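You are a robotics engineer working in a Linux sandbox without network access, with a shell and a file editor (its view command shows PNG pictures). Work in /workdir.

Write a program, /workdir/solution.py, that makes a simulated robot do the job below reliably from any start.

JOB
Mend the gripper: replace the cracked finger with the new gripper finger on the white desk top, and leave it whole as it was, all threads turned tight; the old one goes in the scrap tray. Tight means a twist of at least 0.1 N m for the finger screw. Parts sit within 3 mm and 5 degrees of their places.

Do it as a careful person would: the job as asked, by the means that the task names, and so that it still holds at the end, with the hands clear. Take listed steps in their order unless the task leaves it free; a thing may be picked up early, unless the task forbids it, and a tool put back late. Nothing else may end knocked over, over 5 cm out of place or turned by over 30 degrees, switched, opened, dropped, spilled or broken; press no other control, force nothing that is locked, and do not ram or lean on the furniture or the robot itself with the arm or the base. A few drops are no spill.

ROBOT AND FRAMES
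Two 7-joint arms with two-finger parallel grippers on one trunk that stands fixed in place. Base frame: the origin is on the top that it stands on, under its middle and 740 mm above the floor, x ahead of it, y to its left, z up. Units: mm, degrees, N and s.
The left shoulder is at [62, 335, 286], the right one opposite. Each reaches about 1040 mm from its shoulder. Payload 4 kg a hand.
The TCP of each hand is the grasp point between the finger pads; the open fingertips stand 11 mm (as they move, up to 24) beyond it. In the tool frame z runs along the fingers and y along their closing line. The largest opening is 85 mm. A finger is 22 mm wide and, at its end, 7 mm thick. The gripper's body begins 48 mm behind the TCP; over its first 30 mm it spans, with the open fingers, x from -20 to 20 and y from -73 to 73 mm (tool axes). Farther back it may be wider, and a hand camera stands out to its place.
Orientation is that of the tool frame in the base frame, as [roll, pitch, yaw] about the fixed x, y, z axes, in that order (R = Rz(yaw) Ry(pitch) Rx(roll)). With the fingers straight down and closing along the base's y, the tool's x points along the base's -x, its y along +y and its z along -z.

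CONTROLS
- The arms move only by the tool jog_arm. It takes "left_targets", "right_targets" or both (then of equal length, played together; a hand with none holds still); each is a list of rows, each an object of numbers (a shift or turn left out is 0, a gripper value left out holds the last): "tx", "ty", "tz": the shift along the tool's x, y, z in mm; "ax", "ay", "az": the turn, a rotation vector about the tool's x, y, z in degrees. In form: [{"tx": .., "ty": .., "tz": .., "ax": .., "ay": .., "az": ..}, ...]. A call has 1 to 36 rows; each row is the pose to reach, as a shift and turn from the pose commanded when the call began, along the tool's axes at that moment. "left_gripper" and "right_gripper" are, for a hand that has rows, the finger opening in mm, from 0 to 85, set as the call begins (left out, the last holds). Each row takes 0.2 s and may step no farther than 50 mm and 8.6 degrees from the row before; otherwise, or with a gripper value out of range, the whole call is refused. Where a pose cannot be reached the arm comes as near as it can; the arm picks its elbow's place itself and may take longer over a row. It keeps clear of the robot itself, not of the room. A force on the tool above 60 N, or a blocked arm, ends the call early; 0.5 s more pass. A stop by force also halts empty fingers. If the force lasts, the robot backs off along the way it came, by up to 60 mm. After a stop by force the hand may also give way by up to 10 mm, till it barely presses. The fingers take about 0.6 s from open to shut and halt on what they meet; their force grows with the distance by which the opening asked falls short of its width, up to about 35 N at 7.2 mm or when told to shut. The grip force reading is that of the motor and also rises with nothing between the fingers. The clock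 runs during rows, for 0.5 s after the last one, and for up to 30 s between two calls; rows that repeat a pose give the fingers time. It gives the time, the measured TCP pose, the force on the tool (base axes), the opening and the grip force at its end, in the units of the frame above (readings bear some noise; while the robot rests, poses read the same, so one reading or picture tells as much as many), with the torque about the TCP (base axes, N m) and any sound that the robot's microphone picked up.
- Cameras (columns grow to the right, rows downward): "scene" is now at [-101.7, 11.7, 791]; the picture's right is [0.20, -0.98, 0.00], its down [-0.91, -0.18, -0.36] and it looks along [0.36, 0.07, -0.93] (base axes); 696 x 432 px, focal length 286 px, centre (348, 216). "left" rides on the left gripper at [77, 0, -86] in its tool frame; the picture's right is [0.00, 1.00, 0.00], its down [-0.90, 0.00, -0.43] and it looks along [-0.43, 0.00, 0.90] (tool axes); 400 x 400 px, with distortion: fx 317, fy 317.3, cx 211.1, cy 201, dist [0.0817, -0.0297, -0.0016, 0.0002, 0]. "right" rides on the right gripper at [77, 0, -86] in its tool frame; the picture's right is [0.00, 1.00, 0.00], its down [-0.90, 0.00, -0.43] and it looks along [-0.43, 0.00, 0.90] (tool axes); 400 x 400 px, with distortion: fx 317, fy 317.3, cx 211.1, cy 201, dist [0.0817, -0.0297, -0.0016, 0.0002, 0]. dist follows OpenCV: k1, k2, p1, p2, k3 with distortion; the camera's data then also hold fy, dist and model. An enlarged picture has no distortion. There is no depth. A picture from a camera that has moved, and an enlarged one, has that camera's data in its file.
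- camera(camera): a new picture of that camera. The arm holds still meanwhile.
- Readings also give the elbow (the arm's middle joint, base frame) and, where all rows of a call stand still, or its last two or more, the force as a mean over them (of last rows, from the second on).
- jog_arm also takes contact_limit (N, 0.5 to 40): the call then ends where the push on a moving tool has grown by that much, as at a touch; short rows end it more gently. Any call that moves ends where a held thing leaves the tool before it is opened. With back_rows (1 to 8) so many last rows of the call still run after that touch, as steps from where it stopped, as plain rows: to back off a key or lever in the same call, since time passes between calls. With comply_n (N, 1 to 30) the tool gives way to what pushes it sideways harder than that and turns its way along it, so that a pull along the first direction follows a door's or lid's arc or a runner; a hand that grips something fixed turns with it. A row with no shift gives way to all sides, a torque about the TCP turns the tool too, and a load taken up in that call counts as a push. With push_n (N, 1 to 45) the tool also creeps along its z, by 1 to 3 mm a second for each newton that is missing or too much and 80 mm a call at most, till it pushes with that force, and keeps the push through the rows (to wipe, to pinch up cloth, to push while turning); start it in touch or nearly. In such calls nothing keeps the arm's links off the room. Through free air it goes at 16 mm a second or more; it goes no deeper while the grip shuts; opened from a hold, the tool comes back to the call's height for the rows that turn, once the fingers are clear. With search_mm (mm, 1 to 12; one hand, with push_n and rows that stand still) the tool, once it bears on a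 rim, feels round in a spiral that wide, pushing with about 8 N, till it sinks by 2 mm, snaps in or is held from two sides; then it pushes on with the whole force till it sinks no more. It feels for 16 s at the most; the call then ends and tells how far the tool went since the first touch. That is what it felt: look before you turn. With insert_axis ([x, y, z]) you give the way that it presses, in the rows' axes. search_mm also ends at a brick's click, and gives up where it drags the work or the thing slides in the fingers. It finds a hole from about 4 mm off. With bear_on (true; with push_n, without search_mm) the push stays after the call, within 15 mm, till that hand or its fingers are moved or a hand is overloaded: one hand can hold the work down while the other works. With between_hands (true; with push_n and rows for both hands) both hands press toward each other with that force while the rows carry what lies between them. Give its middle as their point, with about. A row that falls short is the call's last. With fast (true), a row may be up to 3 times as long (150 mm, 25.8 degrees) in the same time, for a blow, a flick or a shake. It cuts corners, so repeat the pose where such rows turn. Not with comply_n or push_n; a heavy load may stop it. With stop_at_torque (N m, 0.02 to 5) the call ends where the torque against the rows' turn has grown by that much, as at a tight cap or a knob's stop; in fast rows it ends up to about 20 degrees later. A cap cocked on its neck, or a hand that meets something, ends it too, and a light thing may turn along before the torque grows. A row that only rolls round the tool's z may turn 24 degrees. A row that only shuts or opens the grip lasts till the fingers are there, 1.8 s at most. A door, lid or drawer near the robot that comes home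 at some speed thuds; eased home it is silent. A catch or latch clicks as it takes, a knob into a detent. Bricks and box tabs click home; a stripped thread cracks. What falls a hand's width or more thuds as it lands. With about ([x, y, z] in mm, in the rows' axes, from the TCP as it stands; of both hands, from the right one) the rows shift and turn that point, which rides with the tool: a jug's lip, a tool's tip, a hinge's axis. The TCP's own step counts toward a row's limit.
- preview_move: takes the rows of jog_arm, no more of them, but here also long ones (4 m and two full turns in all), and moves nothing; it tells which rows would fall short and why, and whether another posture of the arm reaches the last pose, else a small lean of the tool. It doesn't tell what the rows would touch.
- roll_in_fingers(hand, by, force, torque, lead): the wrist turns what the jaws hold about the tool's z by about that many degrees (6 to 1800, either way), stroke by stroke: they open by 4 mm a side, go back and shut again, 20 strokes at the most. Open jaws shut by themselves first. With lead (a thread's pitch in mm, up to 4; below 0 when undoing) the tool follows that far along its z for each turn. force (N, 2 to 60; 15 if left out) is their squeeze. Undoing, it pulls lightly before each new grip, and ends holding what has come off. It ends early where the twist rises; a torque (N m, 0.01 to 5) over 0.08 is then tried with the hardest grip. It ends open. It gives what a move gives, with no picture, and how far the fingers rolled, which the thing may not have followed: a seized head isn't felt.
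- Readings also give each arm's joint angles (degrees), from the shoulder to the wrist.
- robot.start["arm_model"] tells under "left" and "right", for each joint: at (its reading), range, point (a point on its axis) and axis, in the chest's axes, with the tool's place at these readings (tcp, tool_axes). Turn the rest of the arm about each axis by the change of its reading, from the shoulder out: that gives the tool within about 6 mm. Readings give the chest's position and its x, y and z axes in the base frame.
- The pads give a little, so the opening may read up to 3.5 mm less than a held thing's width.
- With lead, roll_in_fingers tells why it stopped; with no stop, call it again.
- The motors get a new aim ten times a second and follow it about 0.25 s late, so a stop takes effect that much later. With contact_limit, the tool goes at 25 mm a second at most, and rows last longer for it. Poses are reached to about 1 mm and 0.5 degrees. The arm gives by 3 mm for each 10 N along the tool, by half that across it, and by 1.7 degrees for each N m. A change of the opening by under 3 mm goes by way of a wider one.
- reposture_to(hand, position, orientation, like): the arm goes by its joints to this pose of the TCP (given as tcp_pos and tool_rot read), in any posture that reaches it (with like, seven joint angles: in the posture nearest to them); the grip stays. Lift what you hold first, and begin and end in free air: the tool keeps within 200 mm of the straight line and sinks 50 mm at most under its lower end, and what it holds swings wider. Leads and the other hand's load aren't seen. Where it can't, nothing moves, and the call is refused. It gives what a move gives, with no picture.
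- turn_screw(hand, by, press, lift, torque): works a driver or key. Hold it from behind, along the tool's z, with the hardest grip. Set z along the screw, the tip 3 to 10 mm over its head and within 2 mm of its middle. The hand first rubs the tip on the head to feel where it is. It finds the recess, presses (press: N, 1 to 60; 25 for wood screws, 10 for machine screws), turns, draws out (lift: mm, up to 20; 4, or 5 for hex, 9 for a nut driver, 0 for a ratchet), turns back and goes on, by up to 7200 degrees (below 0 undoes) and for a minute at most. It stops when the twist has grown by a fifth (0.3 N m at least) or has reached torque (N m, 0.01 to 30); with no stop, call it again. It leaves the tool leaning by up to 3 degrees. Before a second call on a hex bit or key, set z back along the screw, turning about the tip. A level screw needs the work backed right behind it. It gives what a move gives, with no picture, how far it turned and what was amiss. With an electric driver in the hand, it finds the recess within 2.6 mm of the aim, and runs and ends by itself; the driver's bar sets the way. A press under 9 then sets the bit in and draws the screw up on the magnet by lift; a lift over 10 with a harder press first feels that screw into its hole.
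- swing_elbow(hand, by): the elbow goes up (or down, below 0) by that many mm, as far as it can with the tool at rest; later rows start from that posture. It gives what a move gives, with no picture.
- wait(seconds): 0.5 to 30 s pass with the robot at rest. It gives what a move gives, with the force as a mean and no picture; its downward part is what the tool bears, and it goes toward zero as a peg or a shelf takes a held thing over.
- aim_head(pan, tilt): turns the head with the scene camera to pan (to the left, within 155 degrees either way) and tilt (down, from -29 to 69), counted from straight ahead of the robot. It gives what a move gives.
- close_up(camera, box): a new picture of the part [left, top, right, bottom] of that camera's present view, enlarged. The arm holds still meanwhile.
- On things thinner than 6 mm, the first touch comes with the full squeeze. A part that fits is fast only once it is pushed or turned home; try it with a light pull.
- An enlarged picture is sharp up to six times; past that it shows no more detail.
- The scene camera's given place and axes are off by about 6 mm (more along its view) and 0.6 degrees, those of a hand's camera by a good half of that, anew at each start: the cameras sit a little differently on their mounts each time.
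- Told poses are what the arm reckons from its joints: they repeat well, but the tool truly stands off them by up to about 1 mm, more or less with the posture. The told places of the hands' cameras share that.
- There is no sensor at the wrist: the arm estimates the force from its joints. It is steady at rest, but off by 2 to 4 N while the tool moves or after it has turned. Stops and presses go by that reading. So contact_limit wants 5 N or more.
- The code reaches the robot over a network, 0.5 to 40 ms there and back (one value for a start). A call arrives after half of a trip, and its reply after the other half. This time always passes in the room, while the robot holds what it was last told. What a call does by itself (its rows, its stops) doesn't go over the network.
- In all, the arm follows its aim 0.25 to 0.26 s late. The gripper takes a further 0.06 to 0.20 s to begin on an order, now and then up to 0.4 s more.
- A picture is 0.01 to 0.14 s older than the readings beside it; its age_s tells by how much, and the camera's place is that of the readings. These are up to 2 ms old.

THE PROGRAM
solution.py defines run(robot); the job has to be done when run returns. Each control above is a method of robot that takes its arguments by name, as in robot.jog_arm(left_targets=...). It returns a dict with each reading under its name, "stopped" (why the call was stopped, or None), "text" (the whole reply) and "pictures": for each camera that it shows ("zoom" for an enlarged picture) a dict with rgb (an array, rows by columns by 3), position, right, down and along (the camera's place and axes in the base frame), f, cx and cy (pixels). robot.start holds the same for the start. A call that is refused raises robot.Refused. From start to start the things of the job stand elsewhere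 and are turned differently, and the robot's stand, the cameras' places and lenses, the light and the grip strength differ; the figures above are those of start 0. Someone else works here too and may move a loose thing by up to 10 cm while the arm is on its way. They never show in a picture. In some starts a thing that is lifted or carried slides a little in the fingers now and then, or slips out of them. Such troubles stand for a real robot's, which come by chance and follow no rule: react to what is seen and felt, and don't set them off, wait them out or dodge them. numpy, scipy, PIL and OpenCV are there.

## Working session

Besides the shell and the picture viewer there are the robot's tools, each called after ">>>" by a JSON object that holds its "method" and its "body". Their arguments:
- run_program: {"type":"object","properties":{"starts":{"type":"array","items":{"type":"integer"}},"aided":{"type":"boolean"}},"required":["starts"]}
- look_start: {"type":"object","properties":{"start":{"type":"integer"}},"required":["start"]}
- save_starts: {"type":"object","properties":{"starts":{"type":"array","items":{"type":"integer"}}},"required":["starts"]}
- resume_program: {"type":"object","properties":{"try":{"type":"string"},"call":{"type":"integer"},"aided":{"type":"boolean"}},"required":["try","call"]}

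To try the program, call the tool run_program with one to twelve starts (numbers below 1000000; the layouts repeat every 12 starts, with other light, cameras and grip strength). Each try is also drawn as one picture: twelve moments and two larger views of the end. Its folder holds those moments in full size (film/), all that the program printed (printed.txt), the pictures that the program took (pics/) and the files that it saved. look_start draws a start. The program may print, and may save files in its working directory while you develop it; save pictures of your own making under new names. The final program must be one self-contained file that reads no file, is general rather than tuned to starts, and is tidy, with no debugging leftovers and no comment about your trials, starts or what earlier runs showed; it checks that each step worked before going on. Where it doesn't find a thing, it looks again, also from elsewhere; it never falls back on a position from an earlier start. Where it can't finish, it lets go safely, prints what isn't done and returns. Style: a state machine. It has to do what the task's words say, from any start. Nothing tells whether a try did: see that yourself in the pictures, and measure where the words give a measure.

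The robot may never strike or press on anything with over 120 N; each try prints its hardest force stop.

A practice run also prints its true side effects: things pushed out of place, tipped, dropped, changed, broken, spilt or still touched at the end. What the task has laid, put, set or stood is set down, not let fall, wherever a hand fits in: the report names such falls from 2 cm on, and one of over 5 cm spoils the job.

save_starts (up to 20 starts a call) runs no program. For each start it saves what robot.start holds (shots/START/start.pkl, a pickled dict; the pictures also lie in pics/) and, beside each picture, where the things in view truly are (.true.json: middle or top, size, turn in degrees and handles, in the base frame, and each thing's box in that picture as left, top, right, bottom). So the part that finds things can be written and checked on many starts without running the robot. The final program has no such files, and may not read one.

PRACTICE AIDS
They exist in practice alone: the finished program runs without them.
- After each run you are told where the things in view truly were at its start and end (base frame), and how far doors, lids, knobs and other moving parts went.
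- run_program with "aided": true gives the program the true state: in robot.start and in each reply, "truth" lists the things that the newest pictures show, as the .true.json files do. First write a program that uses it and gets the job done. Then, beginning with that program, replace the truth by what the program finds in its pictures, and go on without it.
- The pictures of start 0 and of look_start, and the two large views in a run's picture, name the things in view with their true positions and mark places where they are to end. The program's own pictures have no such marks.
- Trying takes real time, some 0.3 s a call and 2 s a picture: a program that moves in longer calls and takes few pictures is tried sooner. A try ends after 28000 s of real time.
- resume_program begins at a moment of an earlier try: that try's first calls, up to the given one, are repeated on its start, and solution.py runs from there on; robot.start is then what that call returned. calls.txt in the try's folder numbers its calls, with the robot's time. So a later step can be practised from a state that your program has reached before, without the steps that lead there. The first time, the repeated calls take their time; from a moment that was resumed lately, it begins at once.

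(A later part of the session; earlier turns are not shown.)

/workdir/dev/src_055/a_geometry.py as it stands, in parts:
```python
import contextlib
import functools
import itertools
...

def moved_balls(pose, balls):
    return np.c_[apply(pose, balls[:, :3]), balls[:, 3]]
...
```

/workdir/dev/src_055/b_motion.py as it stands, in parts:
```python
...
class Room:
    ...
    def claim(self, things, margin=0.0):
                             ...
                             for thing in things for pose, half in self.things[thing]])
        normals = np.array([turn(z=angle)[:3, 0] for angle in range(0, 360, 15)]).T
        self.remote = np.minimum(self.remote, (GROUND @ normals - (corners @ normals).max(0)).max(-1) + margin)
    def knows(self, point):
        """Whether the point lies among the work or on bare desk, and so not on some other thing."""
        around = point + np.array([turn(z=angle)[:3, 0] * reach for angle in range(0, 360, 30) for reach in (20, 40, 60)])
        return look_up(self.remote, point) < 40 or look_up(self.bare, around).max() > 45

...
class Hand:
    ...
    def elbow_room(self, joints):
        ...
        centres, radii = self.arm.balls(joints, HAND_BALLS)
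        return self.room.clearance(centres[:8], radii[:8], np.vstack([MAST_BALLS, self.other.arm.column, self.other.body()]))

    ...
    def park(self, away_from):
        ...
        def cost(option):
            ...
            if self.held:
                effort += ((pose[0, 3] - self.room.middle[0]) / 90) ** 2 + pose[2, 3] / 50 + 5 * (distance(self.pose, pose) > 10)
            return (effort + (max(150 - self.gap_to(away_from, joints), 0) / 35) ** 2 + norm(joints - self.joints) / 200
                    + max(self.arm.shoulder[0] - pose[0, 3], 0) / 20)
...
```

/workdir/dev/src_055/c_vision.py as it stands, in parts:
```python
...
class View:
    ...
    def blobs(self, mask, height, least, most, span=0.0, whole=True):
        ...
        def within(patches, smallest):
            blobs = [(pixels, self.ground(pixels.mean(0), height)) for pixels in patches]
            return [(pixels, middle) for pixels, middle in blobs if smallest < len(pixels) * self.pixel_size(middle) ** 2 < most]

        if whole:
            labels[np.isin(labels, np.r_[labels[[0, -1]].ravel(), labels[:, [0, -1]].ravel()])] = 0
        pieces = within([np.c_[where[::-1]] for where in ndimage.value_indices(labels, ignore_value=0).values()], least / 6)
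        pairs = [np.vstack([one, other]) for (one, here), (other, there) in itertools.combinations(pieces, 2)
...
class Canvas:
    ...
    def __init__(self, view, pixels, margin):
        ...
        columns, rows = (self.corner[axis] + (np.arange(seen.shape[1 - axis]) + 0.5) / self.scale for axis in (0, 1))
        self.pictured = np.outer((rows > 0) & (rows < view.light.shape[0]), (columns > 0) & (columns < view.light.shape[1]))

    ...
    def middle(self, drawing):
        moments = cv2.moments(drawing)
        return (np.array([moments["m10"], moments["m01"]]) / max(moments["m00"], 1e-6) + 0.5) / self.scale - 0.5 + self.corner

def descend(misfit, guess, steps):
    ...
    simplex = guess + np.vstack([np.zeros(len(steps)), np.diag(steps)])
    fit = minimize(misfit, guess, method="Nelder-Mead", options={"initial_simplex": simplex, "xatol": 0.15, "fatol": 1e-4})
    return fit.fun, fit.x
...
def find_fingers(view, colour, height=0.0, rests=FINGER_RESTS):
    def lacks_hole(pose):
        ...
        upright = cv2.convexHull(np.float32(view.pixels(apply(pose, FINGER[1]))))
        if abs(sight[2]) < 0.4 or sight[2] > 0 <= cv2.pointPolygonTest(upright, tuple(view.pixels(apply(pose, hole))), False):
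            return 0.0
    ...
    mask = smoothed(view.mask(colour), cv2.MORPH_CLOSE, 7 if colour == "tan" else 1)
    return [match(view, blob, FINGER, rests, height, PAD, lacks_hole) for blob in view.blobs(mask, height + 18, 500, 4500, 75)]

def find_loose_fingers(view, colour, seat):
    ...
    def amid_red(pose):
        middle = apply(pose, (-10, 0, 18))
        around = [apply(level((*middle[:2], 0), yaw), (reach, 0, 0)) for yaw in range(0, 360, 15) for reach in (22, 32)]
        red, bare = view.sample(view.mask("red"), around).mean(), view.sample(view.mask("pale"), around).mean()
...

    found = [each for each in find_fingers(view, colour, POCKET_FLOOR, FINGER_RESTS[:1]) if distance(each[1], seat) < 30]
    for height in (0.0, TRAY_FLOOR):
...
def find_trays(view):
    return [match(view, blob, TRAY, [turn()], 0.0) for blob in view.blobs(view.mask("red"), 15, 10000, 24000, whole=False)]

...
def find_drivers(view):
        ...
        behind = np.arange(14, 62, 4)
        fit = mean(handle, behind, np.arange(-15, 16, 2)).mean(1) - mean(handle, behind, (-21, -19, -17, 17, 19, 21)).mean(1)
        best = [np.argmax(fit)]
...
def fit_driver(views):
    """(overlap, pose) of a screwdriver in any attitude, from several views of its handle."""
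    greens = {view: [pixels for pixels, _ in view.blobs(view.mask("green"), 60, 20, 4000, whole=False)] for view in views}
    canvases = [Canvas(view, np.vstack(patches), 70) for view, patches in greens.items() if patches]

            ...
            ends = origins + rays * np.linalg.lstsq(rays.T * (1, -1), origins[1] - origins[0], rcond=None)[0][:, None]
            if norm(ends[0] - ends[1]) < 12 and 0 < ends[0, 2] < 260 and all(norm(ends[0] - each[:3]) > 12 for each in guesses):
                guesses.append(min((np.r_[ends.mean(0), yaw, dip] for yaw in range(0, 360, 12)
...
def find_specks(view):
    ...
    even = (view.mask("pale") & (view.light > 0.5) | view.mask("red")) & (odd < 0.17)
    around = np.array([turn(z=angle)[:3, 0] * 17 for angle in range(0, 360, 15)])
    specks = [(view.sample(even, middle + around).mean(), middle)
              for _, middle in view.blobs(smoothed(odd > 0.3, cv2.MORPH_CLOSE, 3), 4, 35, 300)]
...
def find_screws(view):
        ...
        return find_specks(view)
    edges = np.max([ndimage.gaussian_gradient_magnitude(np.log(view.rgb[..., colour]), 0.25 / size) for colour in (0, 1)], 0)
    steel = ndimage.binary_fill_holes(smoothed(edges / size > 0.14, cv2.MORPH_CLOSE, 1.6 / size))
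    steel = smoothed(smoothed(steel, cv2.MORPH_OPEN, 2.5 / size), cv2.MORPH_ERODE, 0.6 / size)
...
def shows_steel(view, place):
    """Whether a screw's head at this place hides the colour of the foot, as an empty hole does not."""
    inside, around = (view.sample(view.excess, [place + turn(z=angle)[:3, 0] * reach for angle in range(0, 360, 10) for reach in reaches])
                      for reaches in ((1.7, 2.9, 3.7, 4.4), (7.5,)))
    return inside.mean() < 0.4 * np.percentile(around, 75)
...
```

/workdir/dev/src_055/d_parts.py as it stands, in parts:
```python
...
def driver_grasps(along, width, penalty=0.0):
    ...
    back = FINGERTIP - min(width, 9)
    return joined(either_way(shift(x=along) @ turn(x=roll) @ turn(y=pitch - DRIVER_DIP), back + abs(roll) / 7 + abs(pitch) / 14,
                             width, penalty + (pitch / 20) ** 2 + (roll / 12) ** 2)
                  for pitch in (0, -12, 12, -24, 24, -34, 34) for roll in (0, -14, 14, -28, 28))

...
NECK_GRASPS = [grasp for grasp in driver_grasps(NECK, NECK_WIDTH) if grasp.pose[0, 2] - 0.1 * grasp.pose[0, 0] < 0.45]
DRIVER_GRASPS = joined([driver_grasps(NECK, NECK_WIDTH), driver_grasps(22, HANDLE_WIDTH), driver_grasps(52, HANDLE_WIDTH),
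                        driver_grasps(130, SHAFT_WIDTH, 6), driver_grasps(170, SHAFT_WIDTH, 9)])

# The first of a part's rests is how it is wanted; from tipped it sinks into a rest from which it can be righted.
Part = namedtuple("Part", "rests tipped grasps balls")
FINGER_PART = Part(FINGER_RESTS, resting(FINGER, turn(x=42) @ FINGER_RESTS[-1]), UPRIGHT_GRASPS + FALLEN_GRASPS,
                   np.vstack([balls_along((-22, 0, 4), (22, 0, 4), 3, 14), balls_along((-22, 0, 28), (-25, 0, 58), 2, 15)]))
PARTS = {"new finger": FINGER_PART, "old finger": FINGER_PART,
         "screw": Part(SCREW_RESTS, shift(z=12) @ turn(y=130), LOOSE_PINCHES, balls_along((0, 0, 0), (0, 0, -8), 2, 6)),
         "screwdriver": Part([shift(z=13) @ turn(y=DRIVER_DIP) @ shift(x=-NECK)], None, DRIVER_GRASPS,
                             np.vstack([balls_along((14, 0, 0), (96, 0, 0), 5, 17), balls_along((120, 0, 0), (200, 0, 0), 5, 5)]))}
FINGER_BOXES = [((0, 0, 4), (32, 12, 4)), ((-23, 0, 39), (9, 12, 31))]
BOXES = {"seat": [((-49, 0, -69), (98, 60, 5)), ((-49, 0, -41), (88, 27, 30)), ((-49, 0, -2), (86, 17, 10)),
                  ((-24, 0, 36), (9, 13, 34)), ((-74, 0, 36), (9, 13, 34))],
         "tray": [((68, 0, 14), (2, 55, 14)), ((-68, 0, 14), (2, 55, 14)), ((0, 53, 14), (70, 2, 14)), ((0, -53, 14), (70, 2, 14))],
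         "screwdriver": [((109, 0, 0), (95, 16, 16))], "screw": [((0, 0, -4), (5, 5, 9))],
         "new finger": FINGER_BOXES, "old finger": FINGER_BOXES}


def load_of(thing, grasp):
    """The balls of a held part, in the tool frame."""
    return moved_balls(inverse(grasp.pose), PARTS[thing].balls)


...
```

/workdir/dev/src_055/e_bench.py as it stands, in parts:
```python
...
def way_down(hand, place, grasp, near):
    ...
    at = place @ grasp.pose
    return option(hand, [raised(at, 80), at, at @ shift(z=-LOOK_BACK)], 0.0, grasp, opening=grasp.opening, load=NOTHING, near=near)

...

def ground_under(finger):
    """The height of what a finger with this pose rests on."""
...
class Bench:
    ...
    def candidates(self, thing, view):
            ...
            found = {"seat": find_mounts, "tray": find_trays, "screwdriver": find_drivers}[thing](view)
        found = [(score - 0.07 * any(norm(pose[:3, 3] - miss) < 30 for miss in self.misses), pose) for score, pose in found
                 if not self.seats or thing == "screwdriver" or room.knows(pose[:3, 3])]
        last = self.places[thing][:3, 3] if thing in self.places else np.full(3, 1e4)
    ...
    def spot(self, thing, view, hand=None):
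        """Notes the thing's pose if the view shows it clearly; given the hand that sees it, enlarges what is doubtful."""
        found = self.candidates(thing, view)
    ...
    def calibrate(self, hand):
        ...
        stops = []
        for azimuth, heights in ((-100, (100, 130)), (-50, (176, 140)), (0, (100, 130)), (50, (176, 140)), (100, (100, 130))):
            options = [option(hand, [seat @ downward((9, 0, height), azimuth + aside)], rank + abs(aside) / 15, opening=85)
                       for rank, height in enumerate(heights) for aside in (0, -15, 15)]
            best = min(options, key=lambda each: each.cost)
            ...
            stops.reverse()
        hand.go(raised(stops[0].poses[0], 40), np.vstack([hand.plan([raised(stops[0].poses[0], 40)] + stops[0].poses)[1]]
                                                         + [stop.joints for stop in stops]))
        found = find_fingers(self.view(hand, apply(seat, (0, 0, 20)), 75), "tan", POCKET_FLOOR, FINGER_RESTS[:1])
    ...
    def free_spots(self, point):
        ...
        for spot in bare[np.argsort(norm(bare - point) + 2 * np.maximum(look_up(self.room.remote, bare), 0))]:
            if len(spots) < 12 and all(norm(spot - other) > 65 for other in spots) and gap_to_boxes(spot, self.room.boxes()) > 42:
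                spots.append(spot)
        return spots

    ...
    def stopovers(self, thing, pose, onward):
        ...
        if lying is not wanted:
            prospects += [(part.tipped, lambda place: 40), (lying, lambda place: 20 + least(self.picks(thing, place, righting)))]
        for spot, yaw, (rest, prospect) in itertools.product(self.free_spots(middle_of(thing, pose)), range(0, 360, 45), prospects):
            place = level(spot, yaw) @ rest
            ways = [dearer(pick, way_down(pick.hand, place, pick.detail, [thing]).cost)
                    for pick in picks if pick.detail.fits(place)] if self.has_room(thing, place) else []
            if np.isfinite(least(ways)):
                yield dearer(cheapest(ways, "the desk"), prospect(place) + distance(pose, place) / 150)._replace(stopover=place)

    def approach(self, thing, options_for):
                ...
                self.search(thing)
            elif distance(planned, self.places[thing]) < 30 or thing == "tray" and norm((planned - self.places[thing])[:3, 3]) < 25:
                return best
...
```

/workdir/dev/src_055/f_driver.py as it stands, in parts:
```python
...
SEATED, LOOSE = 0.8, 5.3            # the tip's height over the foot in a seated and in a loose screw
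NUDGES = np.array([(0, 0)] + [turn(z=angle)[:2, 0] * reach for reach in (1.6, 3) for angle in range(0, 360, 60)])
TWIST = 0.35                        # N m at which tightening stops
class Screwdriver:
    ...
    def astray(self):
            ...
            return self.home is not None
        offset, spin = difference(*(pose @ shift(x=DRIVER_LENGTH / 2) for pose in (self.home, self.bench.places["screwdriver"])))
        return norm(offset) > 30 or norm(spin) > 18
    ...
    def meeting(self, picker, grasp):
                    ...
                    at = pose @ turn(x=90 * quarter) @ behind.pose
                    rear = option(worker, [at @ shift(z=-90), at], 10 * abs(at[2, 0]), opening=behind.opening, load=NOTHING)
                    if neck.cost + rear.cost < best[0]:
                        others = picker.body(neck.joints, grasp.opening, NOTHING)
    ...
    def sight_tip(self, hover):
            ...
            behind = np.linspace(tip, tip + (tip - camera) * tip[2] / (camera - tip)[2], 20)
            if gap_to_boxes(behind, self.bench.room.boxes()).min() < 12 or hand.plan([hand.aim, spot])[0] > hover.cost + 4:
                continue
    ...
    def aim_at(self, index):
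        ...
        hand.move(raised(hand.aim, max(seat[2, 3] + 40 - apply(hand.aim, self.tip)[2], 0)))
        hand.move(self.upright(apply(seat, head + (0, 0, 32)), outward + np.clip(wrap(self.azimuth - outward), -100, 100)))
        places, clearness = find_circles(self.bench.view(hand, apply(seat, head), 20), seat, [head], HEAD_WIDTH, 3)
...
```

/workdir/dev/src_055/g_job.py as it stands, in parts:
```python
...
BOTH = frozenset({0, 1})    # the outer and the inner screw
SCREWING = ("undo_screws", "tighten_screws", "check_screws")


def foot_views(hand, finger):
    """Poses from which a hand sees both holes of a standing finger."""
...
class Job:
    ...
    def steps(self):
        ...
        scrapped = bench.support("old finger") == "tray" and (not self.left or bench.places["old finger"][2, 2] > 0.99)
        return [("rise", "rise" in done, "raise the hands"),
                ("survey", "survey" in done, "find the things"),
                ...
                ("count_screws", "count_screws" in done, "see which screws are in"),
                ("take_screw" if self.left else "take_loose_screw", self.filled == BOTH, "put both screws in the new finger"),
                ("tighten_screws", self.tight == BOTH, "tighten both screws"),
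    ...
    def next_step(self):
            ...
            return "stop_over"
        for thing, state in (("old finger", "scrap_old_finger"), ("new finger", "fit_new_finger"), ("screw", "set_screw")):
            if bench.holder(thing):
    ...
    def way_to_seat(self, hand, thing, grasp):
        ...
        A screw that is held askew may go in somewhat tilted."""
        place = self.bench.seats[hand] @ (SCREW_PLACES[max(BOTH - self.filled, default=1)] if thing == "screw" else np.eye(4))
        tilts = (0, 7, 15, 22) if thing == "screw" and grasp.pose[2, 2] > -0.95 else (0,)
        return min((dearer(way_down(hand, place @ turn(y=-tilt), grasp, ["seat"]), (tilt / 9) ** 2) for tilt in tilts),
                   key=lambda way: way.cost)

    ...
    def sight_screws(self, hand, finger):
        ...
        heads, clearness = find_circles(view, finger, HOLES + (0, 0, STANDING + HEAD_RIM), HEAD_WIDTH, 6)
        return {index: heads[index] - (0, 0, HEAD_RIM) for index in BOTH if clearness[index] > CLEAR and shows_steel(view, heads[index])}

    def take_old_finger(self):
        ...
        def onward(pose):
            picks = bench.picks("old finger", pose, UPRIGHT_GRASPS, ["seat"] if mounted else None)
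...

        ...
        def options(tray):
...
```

```bash
cd /workdir; cat > /tmp/tidy.py <<'E'
import sys; sys.path.insert(0,'dev')
from sub import sub
A,B,C,D,E_,F,G=['src/'+n for n in 'a_geometry.py b_motion.py c_vision.py d_parts.py e_bench.py f_driver.py g_job.py'.split()]
sub(A,'import contextlib\n','''"""Mends a gripper: replaces its cracked finger with a new one and turns the screws tight.

One hand holds the screwdriver from behind and undoes both screws of the cracked finger. That finger goes to the
scrap tray with the loose screws still in it, the new one is put on its seat, and the screws are carried back one
by one and tightened until a torque stop ends the turn. Last, the screwdriver is laid back where it was found.

The file is built up in this order: geometry, the arms, the pictures, the parts, the bench, the screwdriver, and
the state machine that does the job.
"""

import contextlib
''')
sub(A,'''def moved_balls(''','''def rings(radii, step):
    """Level offsets all round the origin, at each of these distances and every so many degrees."""
    return np.array([turn(z=angle)[:3, 0] * radius for radius in radii for angle in range(0, 360, step)])


def moved_balls(''')
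sub(B,'''        around = point + np.array([turn(z=angle)[:3, 0] * reach for angle in range(0, 360, 30) for reach in (20, 40, 60)])
        return look_up(self.remote, point) < 40 or look_up(self.bare, around).max() > 45''',
'''        return look_up(self.remote, point) < 40 or look_up(self.bare, point + rings((20, 40, 60), 30)).max() > 45''')
sub(B,'''        normals = np.array([turn(z=angle)[:3, 0] for angle in range(0, 360, 15)]).T''','''        normals = rings([1], 15).T''')
sub(B,'''        return self.room.clearance(centres[:8], radii[:8], np.vstack([MAST_BALLS, self.other.arm.column, self.other.body()]))''',
'''        balls = np.vstack([MAST_BALLS, self.other.arm.column, self.other.body()])
        return self.room.clearance(centres[:8], radii[:8], balls)''')
sub(B,'''                effort += ((pose[0, 3] - self.room.middle[0]) / 90) ** 2 + pose[2, 3] / 50 + 5 * (distance(self.pose, pose) > 10)''',
'''                effort += ((pose[0, 3] - self.room.middle[0]) / 90) ** 2 + pose[2, 3] / 50
                effort += 5 * (distance(self.pose, pose) > 10)''')
sub(C,'''            return [(pixels, middle) for pixels, middle in blobs if smallest < len(pixels) * self.pixel_size(middle) ** 2 < most]''',
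'''            return [(pixels, middle) for pixels, middle in blobs
                    if smallest < len(pixels) * self.pixel_size(middle) ** 2 < most]''')
sub(C,'''        pieces = within([np.c_[where[::-1]] for where in ndimage.value_indices(labels, ignore_value=0).values()], least / 6)''',
'''        patches = ndimage.value_indices(labels, ignore_value=0).values()
        pieces = within([np.c_[columns, rows] for rows, columns in patches], least / 6)''')
sub(C,'''        self.pictured = np.outer((rows > 0) & (rows < view.light.shape[0]), (columns > 0) & (columns < view.light.shape[1]))''',
'''        height, width = view.light.shape
        self.pictured = np.outer((rows > 0) & (rows < height), (columns > 0) & (columns < width))''')
sub(C,'''        return (np.array([moments["m10"], moments["m01"]]) / max(moments["m00"], 1e-6) + 0.5) / self.scale - 0.5 + self.corner''',
'''        centroid = np.array([moments["m10"], moments["m01"]]) / max(moments["m00"], 1e-6)
        return (centroid + 0.5) / self.scale - 0.5 + self.corner''')
sub(C,'''    fit = minimize(misfit, guess, method="Nelder-Mead", options={"initial_simplex": simplex, "xatol": 0.15, "fatol": 1e-4})''',
'''    options = {"initial_simplex": simplex, "xatol": 0.15, "fatol": 1e-4}
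    fit = minimize(misfit, guess, method="Nelder-Mead", options=options)''')
sub(C,'''        if abs(sight[2]) < 0.4 or sight[2] > 0 <= cv2.pointPolygonTest(upright, tuple(view.pixels(apply(pose, hole))), False):''',
'''        hidden = sight[2] > 0 and cv2.pointPolygonTest(upright, tuple(view.pixels(apply(pose, hole))), False) >= 0
        if hidden or abs(sight[2]) < 0.4:''')
sub(C,'''    return [match(view, blob, FINGER, rests, height, PAD, lacks_hole) for blob in view.blobs(mask, height + 18, 500, 4500, 75)]''',
'''    blobs = view.blobs(mask, height + 18, 500, 4500, 75)
    return [match(view, blob, FINGER, rests, height, PAD, lacks_hole) for blob in blobs]''')
sub(C,'''        around = [apply(level((*middle[:2], 0), yaw), (reach, 0, 0)) for yaw in range(0, 360, 15) for reach in (22, 32)]''',
'''        around = middle * (1, 1, 0) + rings((22, 32), 15)''')
sub(C,'''    found = [each for each in find_fingers(view, colour, POCKET_FLOOR, FINGER_RESTS[:1]) if distance(each[1], seat) < 30]''',
'''    found = [(score, pose) for score, pose in find_fingers(view, colour, POCKET_FLOOR, FINGER_RESTS[:1])
             if distance(pose, seat) < 30]''')
sub(C,'''    return [match(view, blob, TRAY, [turn()], 0.0) for blob in view.blobs(view.mask("red"), 15, 10000, 24000, whole=False)]''',
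'''    blobs = view.blobs(view.mask("red"), 15, 10000, 24000, whole=False)
    return [match(view, blob, TRAY, [turn()], 0.0) for blob in blobs]''')
sub(C,'''        fit = mean(handle, behind, np.arange(-15, 16, 2)).mean(1) - mean(handle, behind, (-21, -19, -17, 17, 19, 21)).mean(1)''',
'''        within, beside = np.arange(-15, 16, 2), (-21, -19, -17, 17, 19, 21)
        fit = mean(handle, behind, within).mean(1) - mean(handle, behind, beside).mean(1)''')
sub(C,'''    greens = {view: [pixels for pixels, _ in view.blobs(view.mask("green"), 60, 20, 4000, whole=False)] for view in views}''',
'''    greens = {view: [pixels for pixels, _ in view.blobs(view.mask("green"), 60, 20, 4000, whole=False)]
              for view in views}''')
sub(C,'''            if norm(ends[0] - ends[1]) < 12 and 0 < ends[0, 2] < 260 and all(norm(ends[0] - each[:3]) > 12 for each in guesses):''',
'''            crossing = norm(ends[0] - ends[1]) < 12 and 0 < ends[0, 2] < 260
            if crossing and all(norm(ends[0] - each[:3]) > 12 for each in guesses):''')
sub(C,'''    edges = np.max([ndimage.gaussian_gradient_magnitude(np.log(view.rgb[..., colour]), 0.25 / size) for colour in (0, 1)], 0)''',
'''    edges = np.max([ndimage.gaussian_gradient_magnitude(np.log(view.rgb[..., colour]), 0.25 / size)
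                    for colour in (0, 1)], axis=0)''')
sub(C,'''    inside, around = (view.sample(view.excess, [place + turn(z=angle)[:3, 0] * reach for angle in range(0, 360, 10) for reach in reaches])
                      for reaches in ((1.7, 2.9, 3.7, 4.4), (7.5,)))''',
'''    inside, around = (view.sample(view.excess, place + rings(radii, 10)) for radii in ((1.7, 2.9, 3.7, 4.4), [7.5]))''')
sub(C,'''    around = np.array([turn(z=angle)[:3, 0] * 17 for angle in range(0, 360, 15)])
    specks = [(view.sample(even, middle + around).mean(), middle)''','''    specks = [(view.sample(even, middle + rings([17], 15)).mean(), middle)''')
sub(D,'''    return joined(either_way(shift(x=along) @ turn(x=roll) @ turn(y=pitch - DRIVER_DIP), back + abs(roll) / 7 + abs(pitch) / 14,
                             width, penalty + (pitch / 20) ** 2 + (roll / 12) ** 2)''',
'''    return joined(either_way(shift(x=along) @ turn(x=roll) @ turn(y=pitch - DRIVER_DIP),
                             back + abs(roll) / 7 + abs(pitch) / 14, width,
                             penalty + (pitch / 20) ** 2 + (roll / 12) ** 2)''')
sub(D,'''DRIVER_GRASPS = joined([driver_grasps(NECK, NECK_WIDTH), driver_grasps(22, HANDLE_WIDTH), driver_grasps(52, HANDLE_WIDTH),
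                        driver_grasps(130, SHAFT_WIDTH, 6), driver_grasps(170, SHAFT_WIDTH, 9)])''',
'''DRIVER_GRASPS = joined([driver_grasps(NECK, NECK_WIDTH),
                        driver_grasps(22, HANDLE_WIDTH), driver_grasps(52, HANDLE_WIDTH),
                        driver_grasps(130, SHAFT_WIDTH, 6), driver_grasps(170, SHAFT_WIDTH, 9)])''')
s=open(D).read(); a=s.index('FINGER_PART = Part('); b=s.index('\n\n\ndef load_of')
s=s[:a]+'''FINGER_PART = Part(FINGER_RESTS, resting(FINGER, turn(x=42) @ FINGER_RESTS[-1]), UPRIGHT_GRASPS + FALLEN_GRASPS,
                   np.vstack([balls_along((-22, 0, 4), (22, 0, 4), 3, 14),
                              balls_along((-22, 0, 28), (-25, 0, 58), 2, 15)]))
SCREW_PART = Part(SCREW_RESTS, shift(z=12) @ turn(y=130), LOOSE_PINCHES, balls_along((0, 0, 0), (0, 0, -8), 2, 6))
DRIVER_PART = Part([shift(z=13) @ turn(y=DRIVER_DIP) @ shift(x=-NECK)], None, DRIVER_GRASPS,
                   np.vstack([balls_along((14, 0, 0), (96, 0, 0), 5, 17), balls_along((120, 0, 0), (200, 0, 0), 5, 5)]))
PARTS = {"new finger": FINGER_PART, "old finger": FINGER_PART, "screw": SCREW_PART, "screwdriver": DRIVER_PART}

# What the arms keep off: (middle, half sizes) in each thing's frame. The seat stands for the whole gripper.
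FINGER_BOXES = [((0, 0, 4), (32, 12, 4)), ((-23, 0, 39), (9, 12, 31))]
BOXES = {"seat": [((-49, 0, -69), (98, 60, 5)), ((-49, 0, -41), (88, 27, 30)), ((-49, 0, -2), (86, 17, 10)),
                  ((-24, 0, 36), (9, 13, 34)), ((-74, 0, 36), (9, 13, 34))],
         "tray": [((68, 0, 14), (2, 55, 14)), ((-68, 0, 14), (2, 55, 14)),
                  ((0, 53, 14), (70, 2, 14)), ((0, -53, 14), (70, 2, 14))],
         "screwdriver": [((109, 0, 0), (95, 16, 16))], "screw": [((0, 0, -4), (5, 5, 9))],
         "new finger": FINGER_BOXES, "old finger": FINGER_BOXES}'''+s[b:]+'\n'
open(D,'w').write(s)
sub(E_,'''    return option(hand, [raised(at, 80), at, at @ shift(z=-LOOK_BACK)], 0.0, grasp, opening=grasp.opening, load=NOTHING, near=near)''',
'''    poses = [raised(at, 80), at, at @ shift(z=-LOOK_BACK)]
    return option(hand, poses, 0.0, grasp, opening=grasp.opening, load=NOTHING, near=near)''')
sub(E_,'''        found = [(score - 0.07 * any(norm(pose[:3, 3] - miss) < 30 for miss in self.misses), pose) for score, pose in found
                 if not self.seats''','''        found = [(score - 0.07 * any(norm(pose[:3, 3] - miss) < 30 for miss in self.misses), pose)
                 for score, pose in found if not self.seats''')
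sub(E_,'''"""Notes the thing's pose if the view shows it clearly; given the hand that sees it, enlarges what is doubtful."""''',
'''"""Notes the thing's pose if the view shows it clearly; given the hand that looks, enlarges what is doubtful."""''')
sub(E_,'''        for azimuth, heights in ((-100, (100, 130)), (-50, (176, 140)), (0, (100, 130)), (50, (176, 140)), (100, (100, 130))):
            options = [option(hand, [seat @ downward((9, 0, height), azimuth + aside)], rank + abs(aside) / 15, opening=85)
''','''        for azimuth, heights in zip((-100, -50, 0, 50, 100), itertools.cycle([(100, 130), (176, 140)])):
            options = [option(hand, [seat @ downward((9, 0, height), azimuth + aside)], rank + abs(aside) / 15,
                              opening=85)
''')
sub(E_,'''        hand.go(raised(stops[0].poses[0], 40), np.vstack([hand.plan([raised(stops[0].poses[0], 40)] + stops[0].poses)[1]]
                                                         + [stop.joints for stop in stops]))''',
'''        first = raised(stops[0].poses[0], 40)
        hand.go(first, np.vstack([hand.plan([first] + stops[0].poses)[1]] + [stop.joints for stop in stops]))''')
sub(E_,'''            if len(spots) < 12 and all(norm(spot - other) > 65 for other in spots) and gap_to_boxes(spot, self.room.boxes()) > 42:
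                spots.append(spot)
''','''            if all(norm(spot - other) > 65 for other in spots) and gap_to_boxes(spot, self.room.boxes()) > 42:
                spots.append(spot)
            if len(spots) == 12:
                break
''')
sub(E_,'''            prospects += [(part.tipped, lambda place: 40), (lying, lambda place: 20 + least(self.picks(thing, place, righting)))]
        for spot, yaw, (rest, prospect) in itertools.product(self.free_spots(middle_of(thing, pose)), range(0, 360, 45), prospects):''',
'''            prospects += [(part.tipped, lambda place: 40),
                          (lying, lambda place: 20 + least(self.picks(thing, place, righting)))]
        spots = self.free_spots(middle_of(thing, pose))
        for spot, yaw, (rest, prospect) in itertools.product(spots, range(0, 360, 45), prospects):''')
sub(E_,'''                yield dearer(cheapest(ways, "the desk"), prospect(place) + distance(pose, place) / 150)._replace(stopover=place)''',
'''                best = cheapest(ways, "the desk")._replace(stopover=place)
                yield dearer(best, prospect(place) + distance(pose, place) / 150)''')
sub(E_,'''            elif distance(planned, self.places[thing]) < 30 or thing == "tray" and norm((planned - self.places[thing])[:3, 3]) < 25:''',
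'''            elif has_stayed(thing, planned, self.places[thing]):''')
sub(E_,'''def ground_under(finger):''','''def has_stayed(thing, before, now):
    """Whether a plan for the earlier pose still serves; how the tray is turned does not matter."""
    return norm((before - now)[:3, 3]) < 25 if thing == "tray" else distance(before, now) < 30


def ground_under(finger):''')
sub(F,'''        offset, spin = difference(*(pose @ shift(x=DRIVER_LENGTH / 2) for pose in (self.home, self.bench.places["screwdriver"])))''',
'''        middle = shift(x=DRIVER_LENGTH / 2)
        offset, spin = difference(self.home @ middle, self.bench.places["screwdriver"] @ middle)''')
sub(F,'''                    rear = option(worker, [at @ shift(z=-90), at], 10 * abs(at[2, 0]), opening=behind.opening, load=NOTHING)''',
'''                    rear = option(worker, [at @ shift(z=-90), at], 10 * abs(at[2, 0]),
                                  opening=behind.opening, load=NOTHING)''')
sub(F,'''            if gap_to_boxes(behind, self.bench.room.boxes()).min() < 12 or hand.plan([hand.aim, spot])[0] > hover.cost + 4:''',
'''            cluttered = gap_to_boxes(behind, self.bench.room.boxes()).min() < 12
            if cluttered or hand.plan([hand.aim, spot])[0] > hover.cost + 4:''')
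sub(F,'''        hand.move(self.upright(apply(seat, head + (0, 0, 32)), outward + np.clip(wrap(self.azimuth - outward), -100, 100)))''',
'''        azimuth = outward + np.clip(wrap(self.azimuth - outward), -100, 100)
        hand.move(self.upright(apply(seat, head + (0, 0, 32)), azimuth))''')
sub(F,'''NUDGES = np.array([(0, 0)] + [turn(z=angle)[:2, 0] * reach for reach in (1.6, 3) for angle in range(0, 360, 60)])''',
'''NUDGES = np.vstack([(0, 0), rings((1.6, 3), 60)[:, :2]])     # where the bit is tried in turn, about its aim''')
sub(G,'''        return [("rise", "rise" in done''','''        screw_source = "take_screw" if self.left else "take_loose_screw"
        return [("rise", "rise" in done''')
sub(G,'''                ("take_screw" if self.left else "take_loose_screw", self.filled''','''                (screw_source, self.filled''')
sub(G,'''        for thing, state in (("old finger", "scrap_old_finger"), ("new finger", "fit_new_finger"), ("screw", "set_screw")):''','''        for thing, state in DELIVERIES.items():''')
sub(G,'''SCREWING = ("undo_screws", "tighten_screws", "check_screws")
''','''SCREWING = ("undo_screws", "tighten_screws", "check_screws")
DELIVERIES = {"old finger": "scrap_old_finger", "new finger": "fit_new_finger", "screw": "set_screw"}
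PROBES = ((0, 0), (0.9, 0), (-0.9, 0), (0, 0.8), (0, -0.8), (1.8, 0), (-1.8, 0), (2.7, 0), (-2.7, 0))   # about a hole
''')
sub(G,'''        for across, along in ((0, 0), (0, 0.9), (0, -0.9), (0.8, 0), (-0.8, 0), (0, 1.8), (0, -1.8), (0, 2.7), (0, -2.7)):''','''        for along, across in PROBES:''')
sub(G,'''        place = self.bench.seats[hand] @ (SCREW_PLACES[max(BOTH - self.filled, default=1)] if thing == "screw" else np.eye(4))
''','''        place = self.bench.seats[hand]
        if thing == "screw":
            place = place @ SCREW_PLACES[max(BOTH - self.filled, default=1)]
''')
sub(G,'''        return {index: heads[index] - (0, 0, HEAD_RIM) for index in BOTH if clearness[index] > CLEAR and shows_steel(view, heads[index])}''',
'''        return {index: heads[index] - (0, 0, HEAD_RIM) for index in BOTH
                if clearness[index] > CLEAR and shows_steel(view, heads[index])}''')
sub(G,'''            return [dearer(pick, sequel(pick.hand, pick.detail)) for pick in picks if pick.hand in bench.seats or not mounted]''',
'''            return [dearer(pick, sequel(pick.hand, pick.detail)) for pick in picks
                    if pick.hand in bench.seats or not mounted]''')
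sub(G,'''                yield option(hand, poses, cost + distance(hand.pose, poses[0]) / 200, place, load=NOTHING, near=["old finger"])''',
'''                yield option(hand, poses, cost + distance(hand.pose, poses[0]) / 200, place,
                             load=NOTHING, near=["old finger"])''')
E
python3 /tmp/tidy.py; for f in src/*.py; do awk -v f=$(basename $f) 'length>120{print f":"NR":"$0}' $f; done; dev/mk.sh && python3 -c "
import runpy; runpy.run_path('solution.py')"; tail -c 100 src/d_parts.py | od -c | tail -3; cat src/*.py | python3 -c "
import sys,re
s=sys.stdin.read()
for m in re.finditer(r'\n*# -{20,}.*',s): print(repr(m.group()[:5]),m.group().strip()[-40:])"
```

```text
0000120   S       e   l   s   e       p   o   s   e   [   :   3   ,    
0000140   3   ]  \n  \n
0000144
'\n\n\n# ' ------------------------------- geometry
'\n\n\n# ' ------------------ the arms and the room
'\n\n# -' ------------------------------- pictures
'\n\n\n# ' ------ the things and how they are found
'\n\n# -' -- the loose parts and how they are held
'\n\n\n# ' ch: finding, fetching and putting things
'\n\n# -' ------------------------ the screwdriver
'\n\n# -' -------------------------------- the job
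```

```bash
cd /workdir; python3 - <<'E'
import glob
for i,f in enumerate(sorted(glob.glob('src/*.py'))):
    s=open(f).read().strip('\n'); open(f,'w').write(('\n\n' if i else '')+s+'\n')
E
cat > dev/verdict.py <<'E'
# per run: troubles, last strokes of the check pass
import sys,glob,re
for r in sorted(glob.glob('/workdir/runs/'+sys.argv[1]+'*')):
    try: L=open(r+'/log.txt').read().split('\n')
    except FileNotFoundError: L=open(r+'/printed.txt').read().split('\n')
    tr=[l for l in L if re.match(r'[a-z_]+: |Not done|The gripper|EXC|Traceback',l)]
    st=[l for l in L if l.startswith('STROKE')][-4:]
    print(r.split('/')[-1],'|',' ; '.join(t[:70] for t in tr),'|',[(re.search(r'h ([\d.]+)',s)[1],re.search(r'stop (\w)',s)[1],re.search(r'swing (-?\d+)',s)[1],s.split('torque')[1].split(']')[0].split()[-1]) for s in st])
E
python3 dev/verdict.py 055; dev/mkdev.sh -
```

```text
055_start75 | The gripper is mended. | [('1.11', 'T', '1', '-0.12'), ('1.02', 'T', '-6', '-0.01'), ('1.01', 'T', '8', '-0.06'), ('0.81', 'T', '1', '0.01')]
055_start78 | undo_screws: the screwdriver has shifted in the jaws ; The gripper is mended. | [('0.89', 'T', '12', '-0.18'), ('1.09', 'T', '3', '0.09'), ('0.89', 'T', '11', '-0.04'), ('1.09', 'T', '5', '0.')]
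055_start79 | stop_over: the new finger has slipped out of the fingers ; fit_new_finger: the new finger has slipped out of the fingers ; The gripper is mended. | [('1.00', 'T', '-1', '0.08'), ('1.00', 'T', '-8', '0.'), ('0.70', 'T', '-2', '-0.14'), ('0.90', 'T', '-10', '-0.21')]
055_start80 | The gripper is mended. | [('1.20', 'T', '9', '0.1'), ('1.10', 'T', '0', '-0.04'), ('1.20', 'T', '-3', '-0.07'), ('1.20', 'T', '-9', '0.03')]
055_start81 | tighten_screws: the screwdriver does not find the recess ; The gripper is mended. | [('1.09', 'T', '16', '-0.1'), ('1.10', 'T', '7', '0.08'), ('1.20', 'T', '-23', '0.02'), ('1.02', 'T', '-34', '-0.09')]
055_start82 | The gripper is mended. | [('0.91', 'T', '-17', '-0.2'), ('0.81', 'T', '-26', '-0.27'), ('0.92', 'T', '-22', '-0.38'), ('0.91', 'T', '-32', '-0.32')]
```

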